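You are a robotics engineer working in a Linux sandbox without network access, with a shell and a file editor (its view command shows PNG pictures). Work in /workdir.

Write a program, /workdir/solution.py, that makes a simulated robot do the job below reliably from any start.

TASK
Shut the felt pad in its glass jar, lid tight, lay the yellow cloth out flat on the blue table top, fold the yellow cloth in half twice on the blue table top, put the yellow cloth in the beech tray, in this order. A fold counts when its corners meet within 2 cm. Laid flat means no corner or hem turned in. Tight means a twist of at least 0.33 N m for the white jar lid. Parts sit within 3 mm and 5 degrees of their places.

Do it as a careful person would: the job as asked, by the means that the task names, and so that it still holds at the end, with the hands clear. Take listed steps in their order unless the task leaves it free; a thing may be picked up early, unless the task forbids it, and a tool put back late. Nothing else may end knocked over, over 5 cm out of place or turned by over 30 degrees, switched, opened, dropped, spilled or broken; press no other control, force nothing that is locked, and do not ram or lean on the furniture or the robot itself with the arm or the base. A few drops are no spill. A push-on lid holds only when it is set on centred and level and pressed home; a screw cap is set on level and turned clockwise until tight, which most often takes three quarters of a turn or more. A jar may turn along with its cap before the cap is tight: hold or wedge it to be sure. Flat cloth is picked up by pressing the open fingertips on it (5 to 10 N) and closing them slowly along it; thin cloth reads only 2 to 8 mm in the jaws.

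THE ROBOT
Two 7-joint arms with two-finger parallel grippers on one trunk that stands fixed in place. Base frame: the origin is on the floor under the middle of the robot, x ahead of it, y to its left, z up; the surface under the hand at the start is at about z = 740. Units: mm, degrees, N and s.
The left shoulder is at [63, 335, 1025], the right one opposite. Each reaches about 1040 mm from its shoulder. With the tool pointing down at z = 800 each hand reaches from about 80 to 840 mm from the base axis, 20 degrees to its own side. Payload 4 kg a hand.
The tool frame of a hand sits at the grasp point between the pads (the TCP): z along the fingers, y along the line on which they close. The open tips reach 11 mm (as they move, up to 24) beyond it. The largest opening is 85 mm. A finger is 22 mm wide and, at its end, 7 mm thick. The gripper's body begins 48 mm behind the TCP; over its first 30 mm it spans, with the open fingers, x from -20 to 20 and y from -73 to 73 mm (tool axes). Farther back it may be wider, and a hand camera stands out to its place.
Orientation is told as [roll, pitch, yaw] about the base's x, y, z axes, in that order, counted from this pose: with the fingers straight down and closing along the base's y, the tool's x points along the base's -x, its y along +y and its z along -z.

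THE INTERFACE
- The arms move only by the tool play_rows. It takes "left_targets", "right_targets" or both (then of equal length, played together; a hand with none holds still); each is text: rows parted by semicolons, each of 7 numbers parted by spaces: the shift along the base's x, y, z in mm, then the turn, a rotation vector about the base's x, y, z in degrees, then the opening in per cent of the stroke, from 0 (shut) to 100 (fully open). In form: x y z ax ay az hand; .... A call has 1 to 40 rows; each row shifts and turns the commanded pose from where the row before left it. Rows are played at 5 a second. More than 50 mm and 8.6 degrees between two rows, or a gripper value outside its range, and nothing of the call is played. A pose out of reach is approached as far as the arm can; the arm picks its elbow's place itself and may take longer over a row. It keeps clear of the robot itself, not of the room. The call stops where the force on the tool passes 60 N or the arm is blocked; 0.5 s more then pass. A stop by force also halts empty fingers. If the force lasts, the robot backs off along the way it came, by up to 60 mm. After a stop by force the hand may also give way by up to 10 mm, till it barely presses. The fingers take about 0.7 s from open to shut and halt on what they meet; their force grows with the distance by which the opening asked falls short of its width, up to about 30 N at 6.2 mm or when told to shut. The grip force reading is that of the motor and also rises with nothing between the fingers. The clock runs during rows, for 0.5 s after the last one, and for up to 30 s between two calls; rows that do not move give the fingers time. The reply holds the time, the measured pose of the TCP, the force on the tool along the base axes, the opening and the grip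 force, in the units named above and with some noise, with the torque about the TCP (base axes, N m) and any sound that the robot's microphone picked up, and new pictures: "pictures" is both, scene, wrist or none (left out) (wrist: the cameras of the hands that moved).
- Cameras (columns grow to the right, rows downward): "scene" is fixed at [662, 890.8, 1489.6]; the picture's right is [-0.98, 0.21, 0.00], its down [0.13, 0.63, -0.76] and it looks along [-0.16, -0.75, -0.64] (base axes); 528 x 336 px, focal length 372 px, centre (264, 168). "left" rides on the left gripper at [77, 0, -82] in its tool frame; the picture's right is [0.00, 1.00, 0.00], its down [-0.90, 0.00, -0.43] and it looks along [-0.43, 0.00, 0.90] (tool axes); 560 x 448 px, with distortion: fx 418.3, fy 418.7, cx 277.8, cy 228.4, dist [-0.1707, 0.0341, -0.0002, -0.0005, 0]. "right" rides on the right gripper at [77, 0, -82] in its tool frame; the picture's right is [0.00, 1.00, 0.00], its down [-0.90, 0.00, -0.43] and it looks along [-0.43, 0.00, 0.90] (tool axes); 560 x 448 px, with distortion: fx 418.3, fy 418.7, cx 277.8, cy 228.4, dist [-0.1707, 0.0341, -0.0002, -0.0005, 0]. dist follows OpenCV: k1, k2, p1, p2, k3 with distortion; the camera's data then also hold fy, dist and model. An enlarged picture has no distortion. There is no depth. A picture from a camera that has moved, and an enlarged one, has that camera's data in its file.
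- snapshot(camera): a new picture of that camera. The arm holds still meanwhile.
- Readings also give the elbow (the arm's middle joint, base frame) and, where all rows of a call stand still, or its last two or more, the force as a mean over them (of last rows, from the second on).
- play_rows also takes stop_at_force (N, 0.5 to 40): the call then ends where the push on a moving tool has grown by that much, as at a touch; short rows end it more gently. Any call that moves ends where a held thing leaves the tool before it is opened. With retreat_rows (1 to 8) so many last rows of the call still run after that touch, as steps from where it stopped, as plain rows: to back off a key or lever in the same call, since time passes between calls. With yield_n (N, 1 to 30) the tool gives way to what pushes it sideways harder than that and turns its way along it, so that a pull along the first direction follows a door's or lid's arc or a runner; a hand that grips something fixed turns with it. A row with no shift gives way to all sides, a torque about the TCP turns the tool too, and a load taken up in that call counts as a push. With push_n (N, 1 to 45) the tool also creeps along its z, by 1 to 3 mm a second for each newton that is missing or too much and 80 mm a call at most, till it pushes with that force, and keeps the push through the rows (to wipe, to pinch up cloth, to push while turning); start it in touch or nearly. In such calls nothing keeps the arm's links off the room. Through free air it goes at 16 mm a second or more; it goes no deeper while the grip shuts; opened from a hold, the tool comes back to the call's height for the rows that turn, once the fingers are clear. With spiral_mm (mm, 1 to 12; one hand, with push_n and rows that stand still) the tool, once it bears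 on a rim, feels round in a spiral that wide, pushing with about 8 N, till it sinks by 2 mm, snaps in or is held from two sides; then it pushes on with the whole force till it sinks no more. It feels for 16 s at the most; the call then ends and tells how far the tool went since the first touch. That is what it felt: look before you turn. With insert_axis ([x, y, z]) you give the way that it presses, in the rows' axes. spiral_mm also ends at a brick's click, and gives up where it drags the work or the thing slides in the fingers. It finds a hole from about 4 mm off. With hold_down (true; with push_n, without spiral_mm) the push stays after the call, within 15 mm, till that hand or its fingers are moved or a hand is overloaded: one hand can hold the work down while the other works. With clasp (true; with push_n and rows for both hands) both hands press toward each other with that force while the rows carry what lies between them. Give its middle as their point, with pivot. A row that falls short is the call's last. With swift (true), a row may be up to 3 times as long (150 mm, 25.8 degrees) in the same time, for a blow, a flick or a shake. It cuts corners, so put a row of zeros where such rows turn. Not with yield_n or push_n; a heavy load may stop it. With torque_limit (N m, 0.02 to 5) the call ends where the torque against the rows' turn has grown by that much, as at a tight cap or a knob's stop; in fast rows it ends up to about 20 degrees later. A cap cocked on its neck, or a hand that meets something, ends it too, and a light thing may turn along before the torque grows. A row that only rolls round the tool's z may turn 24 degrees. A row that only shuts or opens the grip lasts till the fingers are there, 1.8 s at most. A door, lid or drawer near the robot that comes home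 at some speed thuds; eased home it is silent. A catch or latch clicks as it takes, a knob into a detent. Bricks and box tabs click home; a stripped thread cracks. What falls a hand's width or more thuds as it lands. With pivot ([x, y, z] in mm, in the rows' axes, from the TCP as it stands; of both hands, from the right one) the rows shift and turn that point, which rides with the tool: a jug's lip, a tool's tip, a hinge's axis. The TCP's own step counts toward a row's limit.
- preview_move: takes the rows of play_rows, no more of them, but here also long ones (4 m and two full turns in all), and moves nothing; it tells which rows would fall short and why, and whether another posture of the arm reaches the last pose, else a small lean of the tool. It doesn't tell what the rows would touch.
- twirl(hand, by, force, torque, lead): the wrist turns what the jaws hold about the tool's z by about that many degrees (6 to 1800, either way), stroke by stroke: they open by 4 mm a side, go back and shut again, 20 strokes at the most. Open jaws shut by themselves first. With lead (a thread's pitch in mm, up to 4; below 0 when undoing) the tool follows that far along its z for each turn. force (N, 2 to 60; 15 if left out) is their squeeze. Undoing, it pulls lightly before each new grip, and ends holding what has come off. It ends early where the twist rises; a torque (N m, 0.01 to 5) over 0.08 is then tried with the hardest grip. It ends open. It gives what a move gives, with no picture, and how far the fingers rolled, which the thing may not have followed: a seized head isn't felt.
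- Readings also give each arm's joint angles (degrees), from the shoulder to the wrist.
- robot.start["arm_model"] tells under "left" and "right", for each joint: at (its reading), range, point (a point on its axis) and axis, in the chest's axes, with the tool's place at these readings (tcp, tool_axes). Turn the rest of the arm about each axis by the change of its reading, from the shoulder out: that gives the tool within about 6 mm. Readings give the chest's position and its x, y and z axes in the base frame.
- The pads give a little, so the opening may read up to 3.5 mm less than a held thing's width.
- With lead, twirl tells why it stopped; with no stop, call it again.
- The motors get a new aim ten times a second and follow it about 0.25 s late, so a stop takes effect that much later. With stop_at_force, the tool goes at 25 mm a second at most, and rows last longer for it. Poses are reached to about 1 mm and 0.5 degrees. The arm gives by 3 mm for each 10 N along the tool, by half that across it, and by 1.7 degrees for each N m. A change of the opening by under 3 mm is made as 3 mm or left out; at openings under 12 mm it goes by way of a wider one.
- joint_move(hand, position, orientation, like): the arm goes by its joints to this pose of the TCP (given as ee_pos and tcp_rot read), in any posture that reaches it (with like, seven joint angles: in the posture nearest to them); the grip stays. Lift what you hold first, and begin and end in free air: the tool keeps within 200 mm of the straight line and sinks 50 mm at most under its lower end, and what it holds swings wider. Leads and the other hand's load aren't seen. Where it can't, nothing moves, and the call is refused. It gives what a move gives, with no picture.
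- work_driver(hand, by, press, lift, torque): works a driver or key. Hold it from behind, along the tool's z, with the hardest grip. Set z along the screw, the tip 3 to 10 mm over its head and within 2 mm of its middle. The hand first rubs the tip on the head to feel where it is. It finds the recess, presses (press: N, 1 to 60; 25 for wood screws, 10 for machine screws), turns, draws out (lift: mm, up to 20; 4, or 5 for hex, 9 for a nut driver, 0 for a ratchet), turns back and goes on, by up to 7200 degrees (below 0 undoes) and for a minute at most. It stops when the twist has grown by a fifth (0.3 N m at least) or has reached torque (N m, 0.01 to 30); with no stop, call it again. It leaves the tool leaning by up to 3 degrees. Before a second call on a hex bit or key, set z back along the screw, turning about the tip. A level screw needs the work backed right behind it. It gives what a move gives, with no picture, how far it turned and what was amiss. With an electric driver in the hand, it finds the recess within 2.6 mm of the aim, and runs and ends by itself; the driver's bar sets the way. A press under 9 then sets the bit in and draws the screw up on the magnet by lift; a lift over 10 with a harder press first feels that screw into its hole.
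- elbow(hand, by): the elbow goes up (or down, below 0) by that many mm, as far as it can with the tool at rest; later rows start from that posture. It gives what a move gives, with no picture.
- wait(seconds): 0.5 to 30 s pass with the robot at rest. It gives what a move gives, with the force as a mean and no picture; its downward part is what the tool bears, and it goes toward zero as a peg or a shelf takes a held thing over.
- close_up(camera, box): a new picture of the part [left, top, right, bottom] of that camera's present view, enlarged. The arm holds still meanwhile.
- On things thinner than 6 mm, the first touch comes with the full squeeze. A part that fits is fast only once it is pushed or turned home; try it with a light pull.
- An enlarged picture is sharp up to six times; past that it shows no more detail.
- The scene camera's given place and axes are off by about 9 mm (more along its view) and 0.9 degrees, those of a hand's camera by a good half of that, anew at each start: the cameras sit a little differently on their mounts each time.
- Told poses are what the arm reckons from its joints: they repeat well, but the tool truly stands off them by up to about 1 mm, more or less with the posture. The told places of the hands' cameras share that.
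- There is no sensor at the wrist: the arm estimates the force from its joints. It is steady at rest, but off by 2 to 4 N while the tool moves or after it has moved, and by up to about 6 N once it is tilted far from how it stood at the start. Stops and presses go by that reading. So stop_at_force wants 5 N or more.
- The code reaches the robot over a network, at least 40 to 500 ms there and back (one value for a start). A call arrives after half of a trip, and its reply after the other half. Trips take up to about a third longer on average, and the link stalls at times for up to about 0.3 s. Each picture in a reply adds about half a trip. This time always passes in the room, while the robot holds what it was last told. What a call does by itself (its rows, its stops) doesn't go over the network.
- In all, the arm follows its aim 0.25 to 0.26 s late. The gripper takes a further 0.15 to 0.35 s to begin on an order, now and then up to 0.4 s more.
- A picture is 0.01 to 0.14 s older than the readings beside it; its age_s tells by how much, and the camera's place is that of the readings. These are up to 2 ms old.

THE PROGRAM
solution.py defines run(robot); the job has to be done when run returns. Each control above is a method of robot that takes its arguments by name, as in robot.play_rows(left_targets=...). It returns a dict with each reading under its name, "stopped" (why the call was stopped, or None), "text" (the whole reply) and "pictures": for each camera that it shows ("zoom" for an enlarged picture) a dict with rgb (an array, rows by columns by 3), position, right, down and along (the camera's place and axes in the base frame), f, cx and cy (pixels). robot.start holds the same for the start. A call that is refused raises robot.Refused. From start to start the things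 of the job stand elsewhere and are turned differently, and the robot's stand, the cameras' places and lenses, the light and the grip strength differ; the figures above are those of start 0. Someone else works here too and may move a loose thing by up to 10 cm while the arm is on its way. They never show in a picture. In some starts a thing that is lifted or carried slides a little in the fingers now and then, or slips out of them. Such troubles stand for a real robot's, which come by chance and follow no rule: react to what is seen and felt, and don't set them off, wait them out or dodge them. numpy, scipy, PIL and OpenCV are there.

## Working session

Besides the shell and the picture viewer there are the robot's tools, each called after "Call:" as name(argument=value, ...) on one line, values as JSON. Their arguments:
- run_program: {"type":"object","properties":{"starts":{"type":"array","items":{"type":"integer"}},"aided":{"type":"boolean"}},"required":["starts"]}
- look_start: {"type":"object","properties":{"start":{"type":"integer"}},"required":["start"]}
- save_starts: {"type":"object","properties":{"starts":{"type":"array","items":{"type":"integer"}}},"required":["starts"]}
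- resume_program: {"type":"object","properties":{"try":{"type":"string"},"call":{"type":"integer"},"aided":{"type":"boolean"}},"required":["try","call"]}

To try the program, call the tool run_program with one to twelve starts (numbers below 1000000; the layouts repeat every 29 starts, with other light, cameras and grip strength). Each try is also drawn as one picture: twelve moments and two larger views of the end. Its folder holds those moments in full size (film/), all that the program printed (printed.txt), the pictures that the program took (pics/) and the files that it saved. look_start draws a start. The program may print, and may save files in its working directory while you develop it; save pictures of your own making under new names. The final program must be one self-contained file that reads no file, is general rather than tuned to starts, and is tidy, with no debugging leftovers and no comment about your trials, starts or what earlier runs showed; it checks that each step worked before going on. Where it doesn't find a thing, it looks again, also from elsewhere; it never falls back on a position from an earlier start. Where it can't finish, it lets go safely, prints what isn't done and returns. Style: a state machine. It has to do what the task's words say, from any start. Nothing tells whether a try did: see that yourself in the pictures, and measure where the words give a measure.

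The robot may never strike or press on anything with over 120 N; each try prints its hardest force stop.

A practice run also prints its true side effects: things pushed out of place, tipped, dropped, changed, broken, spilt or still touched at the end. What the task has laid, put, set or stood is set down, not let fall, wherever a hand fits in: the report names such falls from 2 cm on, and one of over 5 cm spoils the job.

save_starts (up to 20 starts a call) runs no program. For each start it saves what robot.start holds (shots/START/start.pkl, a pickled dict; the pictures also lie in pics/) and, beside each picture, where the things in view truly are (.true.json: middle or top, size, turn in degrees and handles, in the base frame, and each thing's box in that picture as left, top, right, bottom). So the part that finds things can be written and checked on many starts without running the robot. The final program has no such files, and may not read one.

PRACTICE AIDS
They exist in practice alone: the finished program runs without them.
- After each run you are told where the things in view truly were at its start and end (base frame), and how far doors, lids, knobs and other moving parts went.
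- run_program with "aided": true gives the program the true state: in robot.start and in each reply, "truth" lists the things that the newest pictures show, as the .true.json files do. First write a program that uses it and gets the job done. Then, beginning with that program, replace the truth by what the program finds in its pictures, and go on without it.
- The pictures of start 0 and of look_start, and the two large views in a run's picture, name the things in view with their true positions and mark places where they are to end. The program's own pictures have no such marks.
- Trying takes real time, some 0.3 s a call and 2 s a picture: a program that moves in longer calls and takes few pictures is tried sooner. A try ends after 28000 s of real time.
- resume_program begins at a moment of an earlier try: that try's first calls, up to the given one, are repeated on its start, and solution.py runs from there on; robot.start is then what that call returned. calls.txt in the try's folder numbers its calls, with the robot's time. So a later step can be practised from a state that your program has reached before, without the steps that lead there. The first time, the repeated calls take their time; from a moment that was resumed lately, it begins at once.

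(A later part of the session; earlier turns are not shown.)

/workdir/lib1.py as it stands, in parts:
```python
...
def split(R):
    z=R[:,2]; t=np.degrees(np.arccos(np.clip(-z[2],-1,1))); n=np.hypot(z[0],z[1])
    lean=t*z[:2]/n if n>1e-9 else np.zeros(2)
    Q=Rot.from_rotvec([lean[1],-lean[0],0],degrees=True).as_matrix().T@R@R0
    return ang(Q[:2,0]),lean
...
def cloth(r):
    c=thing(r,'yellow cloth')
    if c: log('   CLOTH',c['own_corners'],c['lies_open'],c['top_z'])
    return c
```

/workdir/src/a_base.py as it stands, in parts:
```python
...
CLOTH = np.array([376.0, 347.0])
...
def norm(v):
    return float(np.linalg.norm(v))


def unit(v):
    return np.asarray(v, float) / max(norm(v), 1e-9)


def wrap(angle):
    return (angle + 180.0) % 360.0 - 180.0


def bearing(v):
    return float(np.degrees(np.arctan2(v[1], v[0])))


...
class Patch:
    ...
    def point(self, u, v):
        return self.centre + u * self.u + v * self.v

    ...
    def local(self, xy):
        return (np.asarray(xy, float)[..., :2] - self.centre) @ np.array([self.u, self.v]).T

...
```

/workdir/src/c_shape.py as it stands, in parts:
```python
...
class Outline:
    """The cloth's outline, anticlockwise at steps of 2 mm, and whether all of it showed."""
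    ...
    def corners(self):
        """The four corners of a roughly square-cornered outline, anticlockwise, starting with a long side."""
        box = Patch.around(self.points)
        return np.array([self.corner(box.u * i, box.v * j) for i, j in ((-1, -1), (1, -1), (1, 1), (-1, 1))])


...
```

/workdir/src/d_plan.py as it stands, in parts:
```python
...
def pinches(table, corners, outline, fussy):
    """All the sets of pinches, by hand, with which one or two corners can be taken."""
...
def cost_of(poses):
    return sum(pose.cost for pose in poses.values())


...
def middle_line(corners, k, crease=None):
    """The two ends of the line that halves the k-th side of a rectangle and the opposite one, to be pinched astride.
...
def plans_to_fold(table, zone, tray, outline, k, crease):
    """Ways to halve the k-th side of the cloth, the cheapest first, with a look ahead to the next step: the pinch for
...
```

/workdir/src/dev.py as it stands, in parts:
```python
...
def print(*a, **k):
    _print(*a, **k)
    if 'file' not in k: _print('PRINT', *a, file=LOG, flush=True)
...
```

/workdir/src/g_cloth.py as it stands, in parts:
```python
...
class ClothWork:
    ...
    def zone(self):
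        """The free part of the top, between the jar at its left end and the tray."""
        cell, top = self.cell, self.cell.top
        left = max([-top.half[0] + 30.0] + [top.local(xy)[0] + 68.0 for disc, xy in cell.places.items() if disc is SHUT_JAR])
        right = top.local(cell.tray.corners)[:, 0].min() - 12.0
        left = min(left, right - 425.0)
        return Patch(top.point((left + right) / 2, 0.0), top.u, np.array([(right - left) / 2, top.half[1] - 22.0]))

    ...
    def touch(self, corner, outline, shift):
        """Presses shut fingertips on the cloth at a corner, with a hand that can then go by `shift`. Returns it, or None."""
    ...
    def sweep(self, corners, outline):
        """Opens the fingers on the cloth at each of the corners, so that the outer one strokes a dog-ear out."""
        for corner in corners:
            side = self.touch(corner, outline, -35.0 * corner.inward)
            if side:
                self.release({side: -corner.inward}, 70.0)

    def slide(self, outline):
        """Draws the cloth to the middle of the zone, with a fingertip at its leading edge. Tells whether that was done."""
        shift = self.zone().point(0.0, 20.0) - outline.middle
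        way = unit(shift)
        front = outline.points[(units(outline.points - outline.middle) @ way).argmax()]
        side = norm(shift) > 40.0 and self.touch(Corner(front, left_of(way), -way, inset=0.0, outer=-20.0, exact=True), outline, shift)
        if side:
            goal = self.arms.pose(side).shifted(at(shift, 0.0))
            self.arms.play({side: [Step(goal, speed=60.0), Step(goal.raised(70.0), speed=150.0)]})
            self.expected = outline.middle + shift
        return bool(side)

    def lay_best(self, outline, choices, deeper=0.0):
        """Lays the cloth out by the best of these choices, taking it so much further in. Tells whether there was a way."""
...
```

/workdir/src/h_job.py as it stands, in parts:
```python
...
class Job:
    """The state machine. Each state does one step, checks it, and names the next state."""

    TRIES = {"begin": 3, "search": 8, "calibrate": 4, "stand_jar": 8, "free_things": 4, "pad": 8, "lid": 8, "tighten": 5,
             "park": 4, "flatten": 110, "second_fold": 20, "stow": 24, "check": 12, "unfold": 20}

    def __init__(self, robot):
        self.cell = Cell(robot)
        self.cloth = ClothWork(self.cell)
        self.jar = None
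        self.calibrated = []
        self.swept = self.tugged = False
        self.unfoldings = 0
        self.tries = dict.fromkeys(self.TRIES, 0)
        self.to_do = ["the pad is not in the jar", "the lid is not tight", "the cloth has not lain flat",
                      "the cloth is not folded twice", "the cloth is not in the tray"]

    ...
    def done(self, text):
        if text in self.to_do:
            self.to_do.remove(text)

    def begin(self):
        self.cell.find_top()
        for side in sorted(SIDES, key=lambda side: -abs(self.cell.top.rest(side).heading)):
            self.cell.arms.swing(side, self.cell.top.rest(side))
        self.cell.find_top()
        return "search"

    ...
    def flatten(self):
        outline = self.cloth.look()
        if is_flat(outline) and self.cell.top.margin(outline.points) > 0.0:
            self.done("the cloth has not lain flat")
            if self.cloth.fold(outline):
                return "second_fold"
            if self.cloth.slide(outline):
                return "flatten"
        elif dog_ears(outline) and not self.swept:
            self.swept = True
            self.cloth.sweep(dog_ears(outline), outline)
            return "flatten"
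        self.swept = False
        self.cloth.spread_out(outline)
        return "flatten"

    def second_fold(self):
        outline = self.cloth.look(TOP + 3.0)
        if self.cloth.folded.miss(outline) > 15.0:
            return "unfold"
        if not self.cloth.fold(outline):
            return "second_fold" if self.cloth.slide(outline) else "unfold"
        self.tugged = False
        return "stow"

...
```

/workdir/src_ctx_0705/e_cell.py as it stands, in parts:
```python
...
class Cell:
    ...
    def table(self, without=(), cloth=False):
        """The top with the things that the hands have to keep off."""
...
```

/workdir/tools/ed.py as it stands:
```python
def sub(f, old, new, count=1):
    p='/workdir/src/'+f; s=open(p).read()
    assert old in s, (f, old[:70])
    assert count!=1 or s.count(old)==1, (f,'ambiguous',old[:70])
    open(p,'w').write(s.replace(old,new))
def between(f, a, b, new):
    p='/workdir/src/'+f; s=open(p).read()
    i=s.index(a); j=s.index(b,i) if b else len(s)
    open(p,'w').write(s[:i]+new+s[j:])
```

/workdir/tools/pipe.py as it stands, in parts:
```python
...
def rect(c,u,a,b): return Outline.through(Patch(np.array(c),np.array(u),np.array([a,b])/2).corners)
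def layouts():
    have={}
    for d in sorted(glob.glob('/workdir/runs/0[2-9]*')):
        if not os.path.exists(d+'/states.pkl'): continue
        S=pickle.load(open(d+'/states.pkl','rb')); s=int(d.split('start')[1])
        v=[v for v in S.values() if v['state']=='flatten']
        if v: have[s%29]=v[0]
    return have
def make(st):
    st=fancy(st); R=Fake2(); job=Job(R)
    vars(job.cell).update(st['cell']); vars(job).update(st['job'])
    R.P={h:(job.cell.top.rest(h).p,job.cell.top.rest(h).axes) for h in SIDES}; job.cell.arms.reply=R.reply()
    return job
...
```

```bash
cd /workdir && cat >> /tmp/t2.py <<'E'
    for kk in range(2):
        ends=middle_line(corners,kk,None); print('pinches',[(cost_of(h),{s:T.local(x.point).round() for s,x in h.items()}) for h in pinches(table,ends,O,1.)])
    print(Z.half, T.local(Z.centre), T.half, job.cell.places, job.cell.tray)
E
python /tmp/t2.py; sed -n 1,230p src/a_base.py
```

```text
0 188.00000000000006 347.0 0
1 173.5 376.0000000000001 0
pinches []
pinches []
[229.3 214.2] [-172.9    0. ] [509.5 236.2] {Disc(name='shut jar', level=803.0, mark=29.0, radius=29.3, height=66.0, grip=788.0, squeeze=0.0): array([ 88.2, 698.1])} Patch(centre=array([730.6, 332.9]), u=array([1. , 0.2]), half=array([130., 125.]))
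"""Shut the pad in its jar, lay the cloth flat, fold it twice and put it in the tray."""
import heapq
import itertools
from dataclasses import dataclass, field, replace
from functools import cached_property, lru_cache, partial

import cv2
import numpy as np
from scipy import ndimage
from scipy.optimize import least_squares
from scipy.spatial.distance import cdist
from scipy.spatial.transform import Rotation

SIDES = ("left", "right")
OTHER = {"left": "right", "right": "left"}
SHOULDER = {"left": np.array([63.0, 335.0, 1025.0]), "right": np.array([63.0, -335.0, 1025.0])}
UPPER_ARM, FOREARM, WRIST = 420.8, 314.3, 309.5
STROKE = 85.0
TOP = 740.0
TRAVEL = TOP + 150.0
CAMERA = np.array([77.0, 0.0, -82.0])
UP = np.array([0.0, 0.0, 1.0])
DOWN = [0.0, 0.0, -1.0]
BLUE_TINTS = np.array([-0.28, -0.38])
TRAY_RIM, TRAY_FLOOR, TRAY_HALF = TOP + 35.0, TOP + 6.0, np.array([130.0, 125.0])
TOP_HALF = np.array([500.0, 232.0])
CLOTH = np.array([376.0, 347.0])
PINCH = 50.0  # the opening with which the fingers are set on a single layer of it

# Balls (x, y, z, radius) in the tool frame that enclose a hand and its camera.
HAND = np.array([[0, 0, 8, 16], [0, 45, -55, 28], [0, -45, -55, 28], [0, 0, -125, 42], [-38, 0, -105, 24],
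                 [80, 0, -100, 24], [55, 22, -155, 30], [55, -22, -155, 30], [0, 0, -220, 46],
                 [0, 0, -WRIST, 52]], float)
RADII = np.concatenate([HAND[:, 3], [76.0], np.full(9, 60.0)])  # with those round the shoulder and the links
STAND = np.array([165.0, 470.0, 890.0])  # the front, the ends and the top of the plate that the arms stand on
POST = 45.0  # the room to be left round the robot's middle


class Trouble(Exception):
    """A step did not work; the state machine decides how to go on."""


# ---------------------------------------------------------------- geometry

def norm(v):
    return float(np.linalg.norm(v))


def unit(v):
    return np.asarray(v, float) / max(norm(v), 1e-9)


def wrap(angle):
    return (angle + 180.0) % 360.0 - 180.0


def bearing(v):
    return float(np.degrees(np.arctan2(v[1], v[0])))


def ray(angle):
    return np.array([np.cos(np.radians(angle)), np.sin(np.radians(angle))])


def left_of(v):
    return np.array([-v[1], v[0]])


def turned(v, angle):
    c, s = ray(angle)
    return c * np.asarray(v) + s * left_of(v)


def at(xy, z):
    return np.array([xy[0], xy[1], z], float)


def tip_length(gap):
    """How far the fingertips stand beyond the TCP at this opening."""
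    return float(np.interp(gap, [0, 25, 40, 58, 72, 85], [24, 23.4, 22, 19, 15.5, 11]))


def leaning(lean):
    return cv2.Rodrigues(np.radians([lean[1], -lean[0], 0.0]))[0]


@lru_cache(maxsize=50000)
def tool_axes(heading, *lean):
    c, s = ray(heading)
    return leaning(lean) @ np.array([[c, s, 0.0], [s, -c, 0.0], [0.0, 0.0, -1.0]])


@dataclass
class Pose:
    """TCP place, bearing of the camera side, the way (degrees) that the fingers lean from straight down,
    and how much the pose is disliked where there is a choice."""
    p: np.ndarray
    heading: float
    lean: np.ndarray = (0.0, 0.0)
    cost: float = 0.0

    def __post_init__(self):
        self.p, self.lean = np.array(self.p, float), np.array(self.lean, float)

    @property
    def axes(self):
        return tool_axes(float(self.heading), *self.lean.tolist())

    @staticmethod
    def of(p, axes):
        z = axes[:, 2]
        lean = np.degrees(np.arctan2(norm(z[:2]), -z[2])) * unit(z[:2])
        return Pose(p, bearing((leaning(lean).T @ axes)[:, 0]), lean)

    def shifted(self, d):
        return replace(self, p=self.p + d)

    def raised(self, dz):
        return self.shifted(UP * dz)

    def carrying(self, local):
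        """The pose that puts this point of the tool, and not the TCP, at the place."""
        return self.shifted(-self.axes @ local)


def read_pose(reply, side):
    turn = Rotation.from_euler("xyz", reply[side + "_tcp_rot"], degrees=True).as_matrix()
    return Pose.of(reply[side + "_ee_pos"], turn @ np.diag([-1.0, 1.0, -1.0]))


def azimuth(side, p):
    return bearing(np.asarray(p)[:2] - SHOULDER[side][:2])


def spin(side, pose):
    return wrap(pose.heading - azimuth(side, pose.p))


def turn_about(a, b, axis):
    return np.degrees(np.arctan2((np.cross(a, b) * axis).sum(-1), (a * b).sum(-1)))


def units(vectors):
    return vectors / np.maximum(np.linalg.norm(vectors, axis=-1, keepdims=True), 1e-9)


def postures(side, poses):
    """For each pose, with the elbow up: whether the arm reaches it, its joint angles, and balls that enclose it."""
    p, axes = np.array([pose.p for pose in poses]), np.array([pose.axes for pose in poses])
    span = p - WRIST * axes[:, :, 2] - SHOULDER[side]
    d = np.linalg.norm(span, axis=1, keepdims=True)
    along = np.clip((UPPER_ARM ** 2 - FOREARM ** 2 + d * d) / (2 * d), 0.0, UPPER_ARM)
    upper = span / d * along + units(UP - span * span[:, 2:] / d ** 2) * np.sqrt(UPPER_ARM ** 2 - along ** 2)
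    fore = units(span - upper)
    hinge = units(np.cross(UP, span))
    bend = units(np.cross(fore, axes[:, :, 2]))
    bend[(bend * hinge).sum(1) < -0.3] *= -1.0
    mirror = 1.0 if side == "left" else -1.0
    joints = np.column_stack([
        -mirror * np.degrees(np.arctan2(span[:, 1], span[:, 0])), turn_about(UP, upper, hinge), np.zeros(len(p)),
        turn_about(upper, fore, hinge), mirror * turn_about(hinge, bend, fore), turn_about(fore, axes[:, :, 2], bend),
        mirror * turn_about(-bend, axes[:, :, 1], axes[:, :, 2])])
    reached = (d[:, 0] > 255.0) & (d[:, 0] < 722.0) & (np.abs(joints[:, [0, 5, 6]]) < [125.0, 110.0, 160.0]).all(1)
    links = [SHOULDER[side] + upper * part for part in (0.0, 0.2, 0.4, 0.6, 0.8, 1.0)]
    links += [SHOULDER[side] + upper + (span - upper) * part for part in (0.2, 0.4, 0.6, 0.8)]
    centres = np.concatenate([p[:, None] + np.einsum("nij,kj->nki", axes, HAND[:, :3]), np.stack(links, 1)], 1)
    return reached, joints, centres


def arm_gaps(left, right, tips=True):
    """The gap between the two arms, for each pairing of their sets of balls; with or without the fingertips."""
    apart = cdist(left.reshape(-1, 3), right.reshape(-1, 3)).reshape(len(left), len(RADII), len(right), len(RADII))
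    skip = 0 if tips else 1
    return (apart - RADII[:, None, None] - RADII)[:, skip:, :, skip:].min(axis=(1, 3))


@dataclass
class Patch:
    """A level rectangle with the axes u and v."""
    centre: np.ndarray
    u: np.ndarray
    half: np.ndarray

    @property
    def v(self):
        return left_of(self.u)

    def point(self, u, v):
        return self.centre + u * self.u + v * self.v

    @property
    def corners(self):
        return np.array([self.point(*self.half * signs) for signs in ((-1, -1), (1, -1), (1, 1), (-1, 1))])

    def local(self, xy):
        return (np.asarray(xy, float)[..., :2] - self.centre) @ np.array([self.u, self.v]).T

    def margin(self, xy):
        """How far inside of the edges the outermost of these points lies."""
        return float((self.half - np.abs(self.local(xy))).min())

    def grid(self, step, border=0.0):
        """Places all over it, in columns along u and rows along v."""
        u, v = np.meshgrid(*(np.arange(-size, size + 1e-6, step) for size in self.half + border))
        return self.centre + u[..., None] * self.u + v[..., None] * self.v

    @staticmethod
    def around(points):
        """The smallest one round the points, with u along its longer side."""
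        centre, size, angle = cv2.minAreaRect(np.asarray(points, np.float32))
        return Patch(np.array(centre), ray(angle + 90.0 * (size[0] < size[1])), np.array([max(size), min(size)]) / 2)


@dataclass
class Table(Patch):
    """The blue top: u runs along it to the right, v away from the robot, where a wall stands behind it.
    What the hands have to keep off is given as upright cylinders: x, y, top, radius."""
    things: np.ndarray = field(default_factory=lambda: np.zeros((0, 4)))

    @staticmethod
    def around(points):
        top = Patch.around(points)
        return Table(top.centre, top.u if top.v @ top.centre > 0 else -top.u, top.half)

    def room(self, centres, radii):
        """For each set of balls, its distance from the nearest of the things."""
        if not len(self.things):
            return np.full(len(centres), np.inf)
        beside = cdist(centres.reshape(-1, 3)[:, :2], self.things[:, :2]).reshape(*centres.shape[:2], -1) - self.things[:, 3]
        above = centres[:, :, 2:] - self.things[:, 2]
```

```bash
cd /workdir && python tools/sum.py 068 | sed -E 's/<search.*<park [0-9]+>//; s/x{6,}/x+/g' | grep -A3 start126 | cut -c1-1500; cat > /tmp/t3.py <<'E'
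import sys; A0=sys.argv[1:]; sys.argv=['x']; exec(open('/workdir/tools/pipe.py').read().split("if __name__=='__main__':\n    L=")[0])
L=layouts()
def f(k):
    out=[]
    job=make(L[k]); c=job.cloth; T=job.cell.top; Z=c.zone(); table=job.cell.table()
    for dims in (CLOTH,CLOTH[::-1]):
      for v in (25,-10,-45):
        row=[]
        for u in (-35,0,35):
            O=rect(Z.point(u,v),T.u,*dims); t=time.time()
            p=next(iter(heapq.merge(*[plans_to_fold(table,Z,job.cell.tray,O,kk,None) for kk in range(2)])),None)
            n=[len(pinches(table,middle_line(O.corners(),kk,None),O,1.)) for kk in range(2)]
            row.append(f"{n} "+('----' if p is None else f'c{p.cost:.0f} w{wrap(bearing(p.lane.way)-bearing(T.u)):.0f} d{norm(p.lane.edge-p.lane.start):.0f}')+f' {time.time()-t:.0f}s')
        out.append(f'{k} {dims[0]:.0f} v{v}: '+' | '.join(row))
    return out
from multiprocessing import Pool
with Pool(2) as pool:
    for o in pool.map(f,[int(a) for a in A0]): print('\n'.join(o))
E
time python /tmp/t3.py 10 22
```

```text
10 376 v25: [0, 0] ---- 0s | [4, 0] c781 w0 d180 4s | [4, 0] c311 w-90 d60 3s
10 376 v-10: [0, 0] ---- 0s | [0, 0] ---- 0s | [4, 0] c309 w-90 d60 3s
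10 376 v-45: [0, 0] ---- 0s | [0, 0] ---- 0s | [4, 0] c293 w-90 d60 3s
10 347 v25: [0, 0] ---- 0s | [0, 0] ---- 0s | [0, 4] c365 w-90 d60 2s
10 347 v-10: [0, 0] ---- 0s | [0, 0] ---- 0s | [0, 4] c354 w-90 d60 2s
10 347 v-45: [0, 0] ---- 0s | [0, 0] ---- 0s | [0, 4] c353 w-90 d60 2s
22 376 v25: [4, 0] c207 w-68 d30 4s | [4, 0] c202 w-68 d30 3s | [4, 0] c205 w-68 d30 3s
22 376 v-10: [4, 0] c198 w-68 d30 4s | [4, 0] c201 w-68 d30 4s | [4, 0] c196 w-68 d30 3s
22 376 v-45: [4, 0] c190 w-68 d30 3s | [4, 0] c190 w-68 d30 4s | [4, 0] c184 w-68 d30 3s
22 347 v25: [0, 4] c200 w-90 d30 3s | [0, 4] c200 w-90 d30 3s | [0, 4] c194 w-90 d30 3s
22 347 v-10: [0, 4] c190 w-90 d30 3s | [0, 4] c189 w-90 d30 3s | [0, 4] c184 w-90 d30 3s
22 347 v-45: [0, 4] c183 w-90 d30 3s | [0, 4] c179 w-90 d30 3s | [0, 4] c183 w-90 d30 3s
real	0m59.349s
user	1m16.801s
sys	0m1.962s
```

```bash
cd /workdir && python - <<'E'
import sys; sys.path.insert(0,'/workdir/tools')
from ed import *
between('g_cloth.py','    def slide(self, outline):','        way = unit(shift)\n','''    def slide(self, outline):
        """Draws the cloth to where it can best be pinched for a fold, with a fingertip at its leading edge.
        Tells whether that was done."""
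        table, crease = self.cell.table(), self.folded.crease if self.folded else None

        def awkwardness(shift):
            moved = Outline(outline.points + shift)
            ends = [middle_line(moved.corners(), k, crease) for k in range(1 if self.folded else 2)]
            return min((cost_of(holds) for pair in ends for holds in pinches(table, pair, moved, 1.0)), default=500.0)

        shifts = [self.zone().point(u, v) - outline.middle for u, v in itertools.product((0.0, 40.0, -40.0), (20.0, -15.0))]
        shift = min((shift for shift in shifts if norm(shift) > 30.0), key=awkwardness)
''')
sub('g_cloth.py',"side = norm(shift) > 40.0 and self.touch(","side = self.touch(")
sub('h_job.py',"""            if self.cloth.slide(outline):
                return "flatten\"""","""            if self.slide(outline):
                return "flatten\"""")
sub('h_job.py','"second_fold" if self.cloth.slide(outline) else','"second_fold" if self.slide(outline) else')
sub('h_job.py',"self.unfoldings = 0\n        self.tries","self.unfoldings = self.slides = 0\n        self.tries")
sub('h_job.py',"    def begin(self):",'''    def slide(self, outline):
        """Moves cloth that can't be folded where it lies; every third time it is rather laid out anew."""
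        self.slides += 1
        return self.slides % 3 > 0 and self.cloth.slide(outline)

    def begin(self):''')
E
grep -n "def slide" -A22 src/g_cloth.py; cat tools/ed.py; tools/b.sh dev.py exp20.py; cat > /tmp/t4.py <<'E'
import sys; sys.argv=['x']; exec(open('/workdir/tools/pipe.py').read().split("if __name__=='__main__':\n    L=")[0])
L=layouts(); job=make(L[10]); c=job.cloth; T=job.cell.top; Z=c.zone()
O=rect(Z.point(0,-15),T.u,*CLOTH); t=time.time(); print(c.slide(O),T.local(c.expected),T.local(O.middle),time.time()-t)
E
python /tmp/t4.py; cat src/dev.py
```

```text
326:    def slide(self, outline):
327-        """Draws the cloth to where it can best be pinched for a fold, with a fingertip at its leading edge.
328-        Tells whether that was done."""
329-        table, crease = self.cell.table(), self.folded.crease if self.folded else None
330-
331-        def awkwardness(shift):
332-            moved = Outline(outline.points + shift)
333-            ends = [middle_line(moved.corners(), k, crease) for k in range(1 if self.folded else 2)]
334-            return min((cost_of(holds) for pair in ends for holds in pinches(table, pair, moved, 1.0)), default=500.0)
335-
336-        shifts = [self.zone().point(u, v) - outline.middle for u, v in itertools.product((0.0, 40.0, -40.0), (20.0, -15.0))]
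337-        shift = min((shift for shift in shifts if norm(shift) > 30.0), key=awkwardness)
338-        way = unit(shift)
339-        front = outline.points[(units(outline.points - outline.middle) @ way).argmax()]
340-        side = self.touch(Corner(front, left_of(way), -way, inset=0.0, outer=-20.0, exact=True), outline, shift)
341-        if side:
342-            goal = self.arms.pose(side).shifted(at(shift, 0.0))
343-            self.arms.play({side: [Step(goal, speed=60.0), Step(goal.raised(70.0), speed=150.0)]})
344-            self.expected = outline.middle + shift
345-        return bool(side)
346-
347-    def lay_best(self, outline, choices, deeper=0.0):
348-        """Lays the cloth out by the best of these choices, taking it so much further in. Tells whether there was a way."""
def sub(f, old, new, count=1):
    p='/workdir/src/'+f; s=open(p).read()
    assert old in s, (f, old[:70])
    assert count!=1 or s.count(old)==1, (f,'ambiguous',old[:70])
    open(p,'w').write(s.replace(old,new))
def between(f, a, b, new):
    p='/workdir/src/'+f; s=open(p).read()
    i=s.index(a); j=s.index(b,i) if b else len(s)
    open(p,'w').write(s[:i]+new+s[j:])
2368 solution.py
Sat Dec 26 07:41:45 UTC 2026
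True [-132.9  -15. ] [-172.9  -15. ] 0.16756987571716309


# ================================================================ dev only
import os, time, json, pickle, sys, traceback
LOG = open('log.txt', 'w')
START = int(os.path.basename(os.getcwd()).split('start')[-1]) if 'start' in os.path.basename(os.getcwd()) else -1
np.set_printoptions(precision=1, suppress=True, linewidth=200)
def log(*a): print(*a, file=LOG, flush=True)
class Enough(BaseException): pass
class Spy:
    def __init__(s, robot):
        s._r = robot; s.start = robot.start; s.Refused = robot.Refused; s.n = 0; s.truth = {}; s.t0 = time.time(); s.clock = 0
        s._see(robot.start)
    def _see(s, r):
        for x in r.get('truth') or []: s.truth[x['name']] = x
    def __getattr__(s, name):
        def f(**k):
            s.n += 1
            who = '<'.join([fr.name for fr in traceback.extract_stack()[::-1] if fr.name not in ('f', 'w', 'call', 'play', 'go', 'can_play', '<genexpr>', '<listcomp>', '<dictcomp>')][:2])
            opt = {a: b for a, b in k.items() if not a.endswith('_targets') and (a, b) != ('pictures', 'none') and a != 'insert_axis'}
            try: r = getattr(s._r, name)(**k)
            except s.Refused as e:
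                log(f'[{s.n}] {name} {who} {opt} REFUSED {e}'); s.n -= 1; raise
            if name == 'preview_move':
                if 'fall short' in r['text']: log(f'[{s.n}] PREVIEW {who}', r['text'].replace('\n', ' | ').replace('hand would fall short', '').replace('; another posture of the arm reaches the last pose', '')[:230])
                return r
            s._see(r); s.clock = r.get('clock') or s.clock
            hands = [h for h in SIDES if h + '_targets' in k or k.get('hand') == h]
            n = max([k[h + '_targets'].count(';') + 1 for h in SIDES if h + '_targets' in k], default=0)
            o = f"[{s.n}] {r.get('clock')}s {name if name != 'play_rows' else str(n) + 'r'} {who} {opt if opt and name != 'joint_move' else ''}"
            if 'left_ee_pos' in r:
                for h in hands:
                    P = read_pose(r, h)
                    o += f" |{h[0]} {P.p} h{P.heading:.0f} l{P.lean.round().astype(int)} F{np.array(r[h+'_contact_force'])} Mz{r[h+'_moment'][2]} gap {r[h+'_finger_gap']}/{r[h+'_grasp_force']:.0f}"
            extra = [l for l in r['text'].split('\n') if l.strip() and not l.startswith(('left_', 'right_', 'clock', 'chest', 'taken')) and 'joints allow' not in l]
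            if extra and name not in ('snapshot', 'close_up'): o += '\n      ! ' + ' | '.join(extra)[:260]
            log(o)
            return r
        return f
SPY = None; REC = []; JOB = None
LIMIT = float(os.environ.get('LIMIT', 0)) or None
def tcloth():
    c = SPY.truth.get('yellow cloth')
    if not c: return None
    q = np.array(c['own_corners']); d = cdist(q, q)
    return f"open {c['lies_open']} top {c['top_z']} q {q.astype(int).tolist()} sides {[int(d[i, (i + 1) % 4]) for i in range(4)]} diag {int(d[0, 2])},{int(d[1, 3])}"
def tthing(n):
    t = SPY.truth.get(n)
    return t and f"{n[-3:]} {t['centre']} yaw {t['yaw']} tilt {t['tilt']}"
NAMES = {'jar': 'glass jar', 'pad': 'felt pad', 'lid': 'white jar lid', 'shut jar': 'white jar lid'}
def hook(owner, name, after=None, before=None):
    f = owner[name] if isinstance(owner, dict) else getattr(owner, name)
    def w(*a, **k):
        if before: before(*a, **k)
        r = f(*a, **k)
        if after: after(r, *a, **k)
        return r
    if isinstance(owner, dict): owner[name] = w
    else: setattr(owner, name, w)
def rec(kind, **k):
    REC.append(dict(kind=kind, n=SPY.n, clock=SPY.clock, truth=dict(SPY.truth), **k)); pickle.dump(REC, open('rec.pkl', 'wb'))
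def err(disc, xy):
    t = SPY.truth.get(NAMES[disc.name]); return t and (xy - np.array(t['centre'][:2]))
LAST = {}
def _view(r, cell, cam): LAST['view'] = dict(picture=r.picture, mount=cell.mounts[cam].copy(), cast=np.array(cell.casts[cam]), cam=cam)
def _look(o, cloth, *a):
    c = o.corners(); T = cloth.cell.top
    log(f'  LOOK share {o.share:.3f} whole {o.whole} flat {is_flat(o)} sides {sides_of(c).round()} miss {cloth.folded and round(min(999, cloth.folded.miss(o)))} TRUE', tcloth())
    px = View(LAST['view']['picture'], LAST['view']['mount']).pixels(np.column_stack([o.points, np.full(len(o.points), TOP)]))
    box = np.clip([*px.min(0) - 25, *px.max(0) + 25], 0, [560, 448, 560, 448]).astype(int).tolist()
    zoom = SPY.close_up(camera=LAST['view']['cam'], box=box)['pictures']['zoom']
    rec('look', zoom=zoom, points=o.points, view=LAST['view'], top=(T.centre, T.u, T.half), trail=cloth.trail, size=cloth.folded and ((360, 180) if len(cloth.folded.sides) == 2 else (187, 177)), crease=cloth.folded and cloth.folded.crease, sides=cloth.folded and cloth.folded.sides, tray=(cloth.cell.tray.centre, cloth.cell.tray.u))
def _pinch(cloth, p):
    T = cloth.cell.top; fold = not next(iter(p.carry.holds.values())).gather
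    log('  PLAN', f"fold {fold} span {p.carry.span:.0f}->{p.lay.span} cost {p.cost:.0f} turn {p.carry.turn:.0f}{' flip' * (p.flipped and not fold)}{' whole' * p.lay.whole} way {wrap(bearing(p.lane.way)-bearing(T.u)):.0f} edge {T.local(p.lane.edge).astype(int)}",
        ' '.join(f"{s[0]}{T.local(h.point).astype(int)} cl{wrap(bearing(h.closing)-bearing(T.u)):.0f} tilt{norm(h.lean):.0f}" for s, h in p.carry.holds.items()))
    rec('plan', holds={s: (h.point, h.closing) for s, h in p.carry.holds.items()}, edge=p.lane.edge, way=p.lane.way, fold=fold, span=p.lay.span, cost=p.cost, turn=p.carry.turn)
BASE = 0
def plain(x):
    import dataclasses
    if isinstance(x, Disc): return ('Disc', x.name)
    if dataclasses.is_dataclass(x): return ('DC', type(x).__name__, {f.name: plain(getattr(x, f.name)) for f in dataclasses.fields(x)})
    if isinstance(x, dict): return {plain(k): plain(v) for k, v in x.items()}
    return x
def fancy(x):
    if isinstance(x, tuple) and len(x) and isinstance(x[0], str) and x[0] == 'Disc': return {d.name: d for d in SHOWN}[x[1]]
    if isinstance(x, tuple) and len(x) and isinstance(x[0], str) and x[0] == 'DC': return globals()[x[1]](**fancy(x[2]))
    if isinstance(x, dict): return {fancy(k): fancy(v) for k, v in x.items()}
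    return x
STATES = {}
def save_state(job, name):
    import copy
    own = lambda o, skip: {k: v for k, v in vars(o).items() if k not in skip}
    STATES[SPY.n + BASE] = copy.deepcopy(plain(dict(state=name, cell=own(job.cell, ('arms',)), asked=job.cell.arms.asked, hand=job.jar and job.jar.hand,
                         cloth=own(job.cloth, ('cell', 'arms')), job=own(job, ('cell', 'cloth', 'jar')))))
    pickle.dump(STATES, open('states.pkl', 'wb'))
def load_state(robot, run, n):
    global BASE
    BASE = n; S = fancy(pickle.load(open(f'/workdir/runs/{run}/states.pkl', 'rb'))[n]); job = Job(robot)
    vars(job.cell).update(S['cell']); vars(job.cloth).update(S['cloth']); vars(job).update(S['job']); job.cell.arms.asked = S['asked']
    job.tries = dict.fromkeys(Job.TRIES, 0)
    if S['hand']: job.jar = JarWork(job.cell); job.jar.hand = S['hand']
    return job, S['state']
def _state(name):
    def before(job):
        log(f'STATE {name} n={SPY.n + BASE} t={SPY.clock} real={time.time() - SPY.t0:.0f}')
        save_state(job, name)
        if STOP(name, SPY.clock): raise Enough()
    return before
STOP = lambda name, clock: clock > 660
for _n in Job.TRIES:
    if hasattr(Job, _n): hook(Job, _n, before=_state(_n))
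hook(Cell, 'view', _view)
hook(globals(), 'edge_costs', lambda r, T, z: log('  EDGES', dict(zip(wrap(r[0] - bearing(T.u)).round().tolist(), r[1].round().tolist()))))
hook(Cell, 'search', lambda r, c, discs: log('  SEARCH', r, 'top', c.top.centre, f'{bearing(c.top.u):.1f}', c.top.half, 'tray', c.tray and (c.tray.centre, round(bearing(c.tray.u))), (SPY.truth.get('beech tray') or {}).get('centre'), (SPY.truth.get('beech tray') or {}).get('yaw'), {d.name: err(d, xy) for d, xy in c.places.items()}))
hook(globals(), 'find_disc', lambda r, v, d, t, near=None, within=130., least=1., tray=None: within < 30 and log(f'  DISC {d.name} within {within} score {r[1]:.2f} err', err(d, r[0])))
hook(Cell, 'spot', lambda r, c, d, *a: log(f'  SPOT {d.name} gone {r:.1f} err', err(d, c.places[d]), *[tthing(n) for n in ('glass jar', 'white jar lid') if d is SHUT_JAR]))
hook(Cell, 'calibrate', lambda r, c, side, known: log('  CAL', side, c.mounts[side][:3], np.array2string(c.mounts[side][3:], precision=2), 'err', err(JAR, c.places[JAR])))
hook(ClothWork, 'look', _look)
hook(ClothWork, 'lay_down', before=_pinch)
hook(globals(), 'routes_to_tow', lambda r, T, o, cr, f: log('  STOW', len(r), r and (list(r[0][0]), len(r[0][1]), 'turn', round(wrap(bearing(r[0][2]) - bearing(cr))))))
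hook(ClothWork, 'sweep', before=lambda c, cs, o: (log('  SWEEP', len(cs), [round(o.depth(x.point)) for x in cs]), rec('sweep', at=[x.point for x in cs])))
hook(ClothWork, 'slide', lambda r, c, o: log('  SLIDE', r))
hook(ClothWork, 'stretch', lambda r, c, p: log(f'  STRETCH {p.carry.span:.0f} -> {p.carry.span * p.carry.spread:.0f}'))
_print = print
def print(*a, **k):
    _print(*a, **k)
    if 'file' not in k: _print('PRINT', *a, file=LOG, flush=True)
_run = run
def main(robot): _run(robot)
def run(robot):
    global SPY
    SPY = Spy(robot)
    try: main(SPY)
    except Enough: log('ENOUGH')
    except Exception: log(traceback.format_exc()); print('EXC')
    log('END', SPY.clock, f'real {time.time() - SPY.t0:.0f}')
```

Call:
run_program(starts=[145,146,147,148,150,151,153,154,155,156,161,165], aided=true)

```text
start 145: the program ran to its end; ended at 1120 s after 560 calls; force stops 0; side effects: none; picture: runs/074_start145/film.png
truly, at the start (base frame, mm): glass jar middle [453.0, 191.0, 770.0], turned -68.0 degrees; felt pad middle [549.0, 279.0, 752.0], turned -8.0 degrees; white jar lid middle [563.0, 424.0, 747.0], turned -176.0 degrees; yellow cloth middle [593.0, 35.0, 763.0], its own corners [[574.0, 23.0, 741.0], [547.0, -93.0, 741.0], [671.0, 83.0, 741.0], [580.0, 193.0, 741.0]], 27% lying open; blue table top top [600.0, 10.0, 740.0], turned 90.0 degrees; cloth tray top [573.0, -310.0, 746.0], turned -62.0 degrees; beech tray middle [573.0, -310.0, 757.0], turned -62.0 degrees
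truly, at the end (base frame, mm): glass jar middle [409.0, 471.0, 770.0], turned -143.0 degrees; white jar lid middle [409.0, 471.0, 796.0], turned 172.0 degrees; yellow cloth middle [476.0, 141.0, 744.0], its own corners [[423.0, -36.0, 745.0], [384.0, 279.0, 743.0], [395.0, 314.0, 741.0], [385.0, -24.0, 741.0]], 43% lying open; blue table top top [600.0, 10.0, 740.0], turned 90.0 degrees; cloth tray top [573.0, -310.0, 746.0], turned -62.0 degrees; beech tray middle [573.0, -310.0, 757.0], turned -62.0 degrees
unfold: the fingers caught more than the top layer
unfold: the fingers caught more than the top layer

start 146: the program ran to its end; ended at 1141 s after 466 calls; force stops 0; side effects: none; picture: runs/074_start146/film.png
truly, at the start (base frame, mm): glass jar middle [484.0, 370.0, 770.0], turned 10.0 degrees; felt pad middle [564.0, 238.0, 752.0], turned -35.0 degrees; white jar lid middle [613.0, 140.0, 747.0], turned 20.0 degrees; yellow cloth middle [601.0, -11.0, 762.0], its own corners [[583.0, -1.0, 741.0], [535.0, -123.0, 741.0], [710.0, -72.0, 741.0], [640.0, 126.0, 741.0]], 26% lying open; blue table top top [650.0, -90.0, 740.0], turned 90.0 degrees; cloth tray top [565.0, -376.0, 746.0], turned -89.0 degrees; beech tray middle [565.0, -376.0, 757.0], turned -89.0 degrees; short maple divider middle [365.0, 592.0, 769.0], turned -90.0 degrees
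truly, at the end (base frame, mm): glass jar middle [486.0, 371.0, 770.0], turned -81.0 degrees; white jar lid middle [486.0, 371.0, 796.0], turned 56.0 degrees; yellow cloth middle [659.0, -32.0, 742.0], its own corners [[480.0, -217.0, 742.0], [823.0, -190.0, 741.0], [844.0, 151.0, 741.0], [488.0, 150.0, 741.0]], 95% lying open; blue table top top [650.0, -90.0, 740.0], turned 90.0 degrees; cloth tray top [565.0, -376.0, 746.0], turned -89.0 degrees; beech tray middle [565.0, -376.0, 757.0], turned -89.0 degrees
second_fold: the fingers caught more than the top layer
second_fold: the fingers caught more than the top layer
second_fold: the fingers caught more than the top layer
second_fold: the fingers caught more than the top layer
second_fold: the fingers caught more than the top layer
second_fold: the fingers caught more than the top layer

start 147: the program ran to its end; ended at 1233 s after 590 calls; force stops 0; side effects: none; picture: runs/074_start147/film.png
truly, at the start (base frame, mm): glass jar middle [612.0, 187.0, 770.0], turned -160.0 degrees; felt pad middle [550.0, 278.0, 752.0], turned -2.0 degrees; white jar lid middle [770.0, 247.0, 747.0], turned 6.0 degrees; yellow cloth middle [717.0, 25.0, 761.0], its own corners [[686.0, 22.0, 741.0], [735.0, -98.0, 766.0], [781.0, -11.0, 741.0], [741.0, 164.0, 741.0]], 25% lying open; blue table top top [700.0, -90.0, 740.0], turned 90.0 degrees; cloth tray top [753.0, -403.0, 746.0], turned -69.0 degrees; beech tray middle [753.0, -403.0, 757.0], turned -69.0 degrees
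truly, at the end (base frame, mm): glass jar middle [504.0, 375.0, 770.0], turned 112.0 degrees; white jar lid middle [504.0, 375.0, 796.0], turned 15.0 degrees; yellow cloth middle [655.0, -2.0, 744.0], its own corners [[750.0, 74.0, 748.0], [734.0, 92.0, 744.0], [732.0, 95.0, 741.0], [719.0, 36.0, 741.0]], 27% lying open; blue table top top [700.0, -90.0, 740.0], turned 90.0 degrees; cloth tray top [753.0, -403.0, 746.0], turned -69.0 degrees; short maple divider middle [415.0, 592.0, 769.0], turned -90.0 degrees; short maple divider middle [415.0, 622.0, 769.0], turned -90.0 degrees; short maple divider middle [415.0, 652.0, 769.0], turned -90.0 degrees; short maple divider middle [415.0, 682.0, 769.0], turned -90.0 degrees; short maple divider middle [415.0, 712.0, 769.0], turned -90.0 degrees; slotted holder middle [415.0, 682.0, 750.0], turned -90.0 degrees; short maple divider middle [415.0, 742.0, 769.0], turned -90.0 degrees; short maple divider middle [415.0, 772.0, 769.0], turned -90.0 degrees
second_fold: the fingers caught more than the top layer

start 148: the program ran to its end; ended at 1178 s after 523 calls; force stops 0; side effects: none; picture: runs/074_start148/film.png
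truly, at the start (base frame, mm): glass jar middle [612.0, 37.0, 770.0], turned 30.0 degrees; felt pad middle [754.0, 148.0, 752.0], turned -19.0 degrees; white jar lid middle [623.0, 242.0, 747.0], turned 144.0 degrees; yellow cloth middle [683.0, -120.0, 764.0], its own corners [[663.0, -126.0, 741.0], [650.0, -242.0, 741.0], [787.0, -109.0, 741.0], [732.0, 23.0, 749.0]], 22% lying open; blue table top top [700.0, -140.0, 740.0], turned 90.0 degrees; cloth tray top [734.0, -454.0, 746.0], turned -98.0 degrees
truly, at the end (base frame, mm): glass jar middle [505.0, 324.0, 770.0], turned -47.0 degrees; white jar lid middle [505.0, 324.0, 796.0], turned 138.0 degrees; yellow cloth middle [676.0, 35.0, 743.0], its own corners [[857.0, -137.0, 741.0], [526.0, -118.0, 763.0], [567.0, 184.0, 750.0], [818.0, 183.0, 741.0]], 78% lying open; blue table top top [700.0, -140.0, 740.0], turned 90.0 degrees; cloth tray top [734.0, -454.0, 746.0], turned -98.0 degrees
flatten: the fingers caught no cloth
second_fold: stopped in row 40 (right hand): the arm was blocked; the commanded pose is now the measured one

start 150: the program ran to its end; ended at 1167 s after 574 calls; force stops 0; side effects: none; picture: runs/074_start150/film.png
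truly, at the start (base frame, mm): glass jar middle [706.0, 252.0, 770.0], turned 171.0 degrees; felt pad middle [463.0, 374.0, 752.0], turned -146.0 degrees; white jar lid middle [563.0, 424.0, 747.0], turned -58.0 degrees; yellow cloth middle [631.0, 142.0, 766.0], its own corners [[628.0, 129.0, 741.0], [583.0, 28.0, 741.0], [717.0, 102.0, 741.0], [662.0, 266.0, 741.0]], 19% lying open; blue table top top [600.0, 10.0, 740.0], turned 90.0 degrees; cloth tray top [596.0, -304.0, 746.0], turned -117.0 degrees; beech tray middle [596.0, -304.0, 757.0], turned -117.0 degrees
truly, at the end (base frame, mm): glass jar middle [767.0, 469.0, 770.0], turned 93.0 degrees; white jar lid middle [767.0, 469.0, 796.0], turned -34.0 degrees; yellow cloth middle [683.0, 102.0, 744.0], its own corners [[555.0, -85.0, 741.0], [513.0, 265.0, 741.0], [778.0, 276.0, 741.0], [780.0, -71.0, 741.0]], 68% lying open; blue table top top [600.0, 10.0, 740.0], turned 90.0 degrees; beech tray middle [596.0, -304.0, 757.0], turned -117.0 degrees

start 151: the program ran to its end; ended at 1134 s after 515 calls; force stops 0; side effects: none; picture: runs/074_start151/film.png
truly, at the start (base frame, mm): glass jar middle [513.0, 202.0, 770.0], turned -173.0 degrees; felt pad middle [548.0, 94.0, 752.0], turned -114.0 degrees; white jar lid middle [616.0, 200.0, 747.0], turned -53.0 degrees; yellow cloth middle [709.0, -32.0, 762.0], its own corners [[690.0, -24.0, 741.0], [634.0, -136.0, 741.0], [815.0, -51.0, 742.0], [799.0, 54.0, 741.0]], 26% lying open; blue table top top [650.0, -140.0, 740.0], turned 90.0 degrees; cloth tray top [630.0, -442.0, 746.0], turned -77.0 degrees
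truly, at the end (base frame, mm): glass jar middle [446.0, 335.0, 770.0], turned 105.0 degrees; white jar lid middle [446.0, 335.0, 796.0], turned -49.0 degrees; yellow cloth middle [564.0, 1.0, 747.0], its own corners [[396.0, 163.0, 741.0], [440.0, -180.0, 741.0], [670.0, -136.0, 741.0], [700.0, 106.0, 747.0]], 65% lying open; blue table top top [650.0, -140.0, 740.0], turned 90.0 degrees; cloth tray top [630.0, -442.0, 746.0], turned -77.0 degrees; beech tray middle [630.0, -442.0, 757.0], turned -77.0 degrees
flatten: the fingers caught no cloth
second_fold: the fingers caught more than the top layer
second_fold: the fingers caught more than the top layer
second_fold: the fingers caught more than the top layer
second_fold: the fingers caught more than the top layer
second_fold: the fingers caught more than the top layer
unfold: the fingers caught no cloth

start 153: the program ran to its end; ended at 1139 s after 515 calls; force stops 0; side effects: none; picture: runs/074_start153/film.png
truly, at the start (base frame, mm): glass jar middle [503.0, 168.0, 770.0], turned 102.0 degrees; felt pad middle [654.0, 224.0, 752.0], turned 84.0 degrees; white jar lid middle [718.0, 323.0, 747.0], turned -39.0 degrees; yellow cloth middle [637.0, -18.0, 764.0], its own corners [[617.0, -6.0, 741.0], [516.0, -67.0, 741.0], [696.0, -61.0, 747.0], [750.0, 44.0, 741.0]], 23% lying open; blue table top top [650.0, -40.0, 740.0], turned 90.0 degrees; cloth tray top [702.0, -265.0, 746.0], turned -65.0 degrees; beech tray middle [702.0, -265.0, 757.0], turned -65.0 degrees
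truly, at the end (base frame, mm): glass jar middle [452.0, 433.0, 770.0], turned 30.0 degrees; white jar lid middle [452.0, 433.0, 796.0], turned -40.0 degrees; yellow cloth middle [637.0, 201.0, 742.0], its own corners [[463.0, 52.0, 741.0], [800.0, 45.0, 741.0], [812.0, 347.0, 741.0], [463.0, 346.0, 741.0]], 83% lying open; blue table top top [650.0, -40.0, 740.0], turned 90.0 degrees; cloth tray top [702.0, -265.0, 746.0], turned -65.0 degrees; red wedge middle [519.0, 735.0, 752.0], turned -90.0 degrees

start 154: the program ran to its end; ended at 1121 s after 672 calls; force stops 0; side effects: none; picture: runs/074_start154/film.png
truly, at the start (base frame, mm): glass jar middle [517.0, 444.0, 770.0], turned 24.0 degrees; felt pad middle [665.0, 144.0, 752.0], turned 83.0 degrees; white jar lid middle [362.0, 306.0, 747.0], turned 32.0 degrees; yellow cloth middle [572.0, 25.0, 762.0], its own corners [[543.0, 27.0, 741.0], [528.0, -99.0, 741.0], [668.0, 9.0, 741.0], [634.0, 172.0, 741.0]], 27% lying open; cloth tray top [582.0, -290.0, 746.0], turned -109.0 degrees; beech tray middle [582.0, -290.0, 757.0], turned -109.0 degrees
truly, at the end (base frame, mm): glass jar middle [354.0, 471.0, 770.0], turned -63.0 degrees; white jar lid middle [354.0, 471.0, 796.0], turned 57.0 degrees; yellow cloth middle [549.0, 135.0, 745.0], its own corners [[416.0, 170.0, 745.0], [603.0, 238.0, 755.0], [613.0, -35.0, 746.0], [371.0, -1.0, 747.0]], 56% lying open; blue table top top [550.0, 10.0, 740.0], turned 90.0 degrees; cloth tray top [582.0, -290.0, 746.0], turned -109.0 degrees; beech tray middle [582.0, -290.0, 757.0], turned -109.0 degrees
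flatten: the fingers caught no cloth

start 155: the program ran to its end; ended at 1161 s after 484 calls; force stops 0; side effects: none; picture: runs/074_start155/film.png
truly, at the start (base frame, mm): glass jar middle [376.0, 822.0, 770.0], turned 17.0 degrees; felt pad middle [342.0, 448.0, 752.0], turned -150.0 degrees; white jar lid middle [282.0, 733.0, 747.0], turned -102.0 degrees; yellow cloth middle [511.0, 524.0, 763.0], its own corners [[494.0, 505.0, 741.0], [559.0, 387.0, 741.0], [627.0, 573.0, 741.0], [461.0, 667.0, 741.0]], 26% lying open; blue table top top [559.0, 502.0, 740.0], turned 135.0 degrees; cloth tray top [730.0, 332.0, 746.0], turned -76.0 degrees
truly, at the end (base frame, mm): glass jar middle [95.0, 691.0, 770.0], turned -49.0 degrees; white jar lid middle [95.0, 691.0, 796.0], turned -93.0 degrees; yellow cloth middle [427.0, 544.0, 743.0], its own corners [[179.0, 521.0, 740.0], [422.0, 319.0, 751.0], [665.0, 575.0, 743.0], [436.0, 783.0, 741.0]], 87% lying open; blue table top top [559.0, 502.0, 740.0], turned 135.0 degrees; cloth tray top [730.0, 332.0, 746.0], turned -76.0 degrees; beech tray middle [730.0, 332.0, 757.0], turned -76.0 degrees

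start 156: the program ran to its end; ended at 1194 s after 516 calls; force stops 0; side effects: none; picture: runs/074_start156/film.png
truly, at the start (base frame, mm): glass jar middle [520.0, -343.0, 770.0], turned -46.0 degrees; felt pad middle [613.0, -231.0, 752.0], turned 45.0 degrees; white jar lid middle [638.0, -448.0, 747.0], turned 46.0 degrees; yellow cloth middle [412.0, -560.0, 766.0], its own corners [[394.0, -544.0, 741.0], [275.0, -571.0, 741.0], [464.0, -671.0, 741.0], [557.0, -535.0, 741.0]], 21% lying open; blue table top top [431.0, -559.0, 740.0], turned 45.0 degrees; cloth tray top [186.0, -709.0, 746.0], turned -120.0 degrees
truly, at the end (base frame, mm): yellow cloth middle [579.0, -383.0, 742.0], its own corners [[799.0, -409.0, 741.0], [549.0, -154.0, 741.0], [330.0, -405.0, 741.0], [602.0, -631.0, 741.0]], 85% lying open; blue table top top [431.0, -559.0, 740.0], turned 45.0 degrees; cloth tray top [186.0, -709.0, 746.0], turned -120.0 degrees; short maple divider middle [712.0, 125.0, 769.0], turned -135.0 degrees; short maple divider middle [733.0, 146.0, 769.0], turned -135.0 degrees; short maple divider middle [755.0, 167.0, 769.0], turned -135.0 degrees
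lid: the lid did not sit level on the jar

start 161: the program ran to its end; ended at 1122 s after 519 calls; force stops 0; side effects: none; picture: runs/074_start161/film.png
truly, at the start (base frame, mm): glass jar middle [309.0, 563.0, 770.0], turned 163.0 degrees; felt pad middle [183.0, 637.0, 752.0], turned 20.0 degrees; white jar lid middle [256.0, 692.0, 747.0], turned -5.0 degrees; yellow cloth middle [614.0, 486.0, 763.0], its own corners [[593.0, 488.0, 741.0], [616.0, 358.0, 741.0], [712.0, 531.0, 741.0], [643.0, 615.0, 768.0]], 23% lying open; cloth tray top [759.0, 275.0, 746.0], turned -55.0 degrees; short maple divider middle [-90.0, 747.0, 769.0], turned -45.0 degrees; short maple divider middle [-111.0, 769.0, 769.0], turned -45.0 degrees; short maple divider middle [-132.0, 790.0, 769.0], turned -45.0 degrees
truly, at the end (base frame, mm): glass jar middle [121.0, 662.0, 770.0], turned 100.0 degrees; white jar lid middle [121.0, 662.0, 796.0], turned -1.0 degrees; yellow cloth middle [476.0, 570.0, 742.0], its own corners [[529.0, 759.0, 746.0], [296.0, 491.0, 748.0], [292.0, 503.0, 741.0], [536.0, 761.0, 749.0]], 51% lying open; blue table top top [594.0, 467.0, 740.0], turned 135.0 degrees; cloth tray top [759.0, 275.0, 746.0], turned -55.0 degrees
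flatten: the fingers caught no cloth
flatten: joint_move was refused: it found no way there; nothing moved

start 165: the program ran to its end; ended at 1207 s after 535 calls; force stops 0; side effects: none; picture: runs/074_start165/film.png
truly, at the start (base frame, mm): glass jar middle [584.0, 212.0, 770.0], turned 70.0 degrees; felt pad middle [395.0, 94.0, 752.0], turned -66.0 degrees; white jar lid middle [436.0, 321.0, 747.0], turned 2.0 degrees; yellow cloth middle [572.0, 6.0, 762.0], its own corners [[545.0, 24.0, 741.0], [480.0, -81.0, 741.0], [653.0, -26.0, 742.0], [663.0, 129.0, 767.0]], 22% lying open; blue table top top [500.0, -40.0, 740.0], turned 90.0 degrees; cloth tray top [566.0, -330.0, 746.0], turned -93.0 degrees; beech tray middle [566.0, -330.0, 757.0], turned -93.0 degrees
truly, at the end (base frame, mm): glass jar middle [690.0, 418.0, 770.0], turned 121.0 degrees; white jar lid middle [690.0, 418.0, 796.0], turned 115.0 degrees; yellow cloth middle [614.0, 44.0, 748.0], its own corners [[668.0, 291.0, 741.0], [528.0, -12.0, 741.0], [610.0, -143.0, 741.0], [442.0, 47.0, 741.0]], 45% lying open; blue table top top [500.0, -40.0, 740.0], turned 90.0 degrees; cloth tray top [566.0, -330.0, 746.0], turned -93.0 degrees; beech tray middle [566.0, -330.0, 757.0], turned -93.0 degrees
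```

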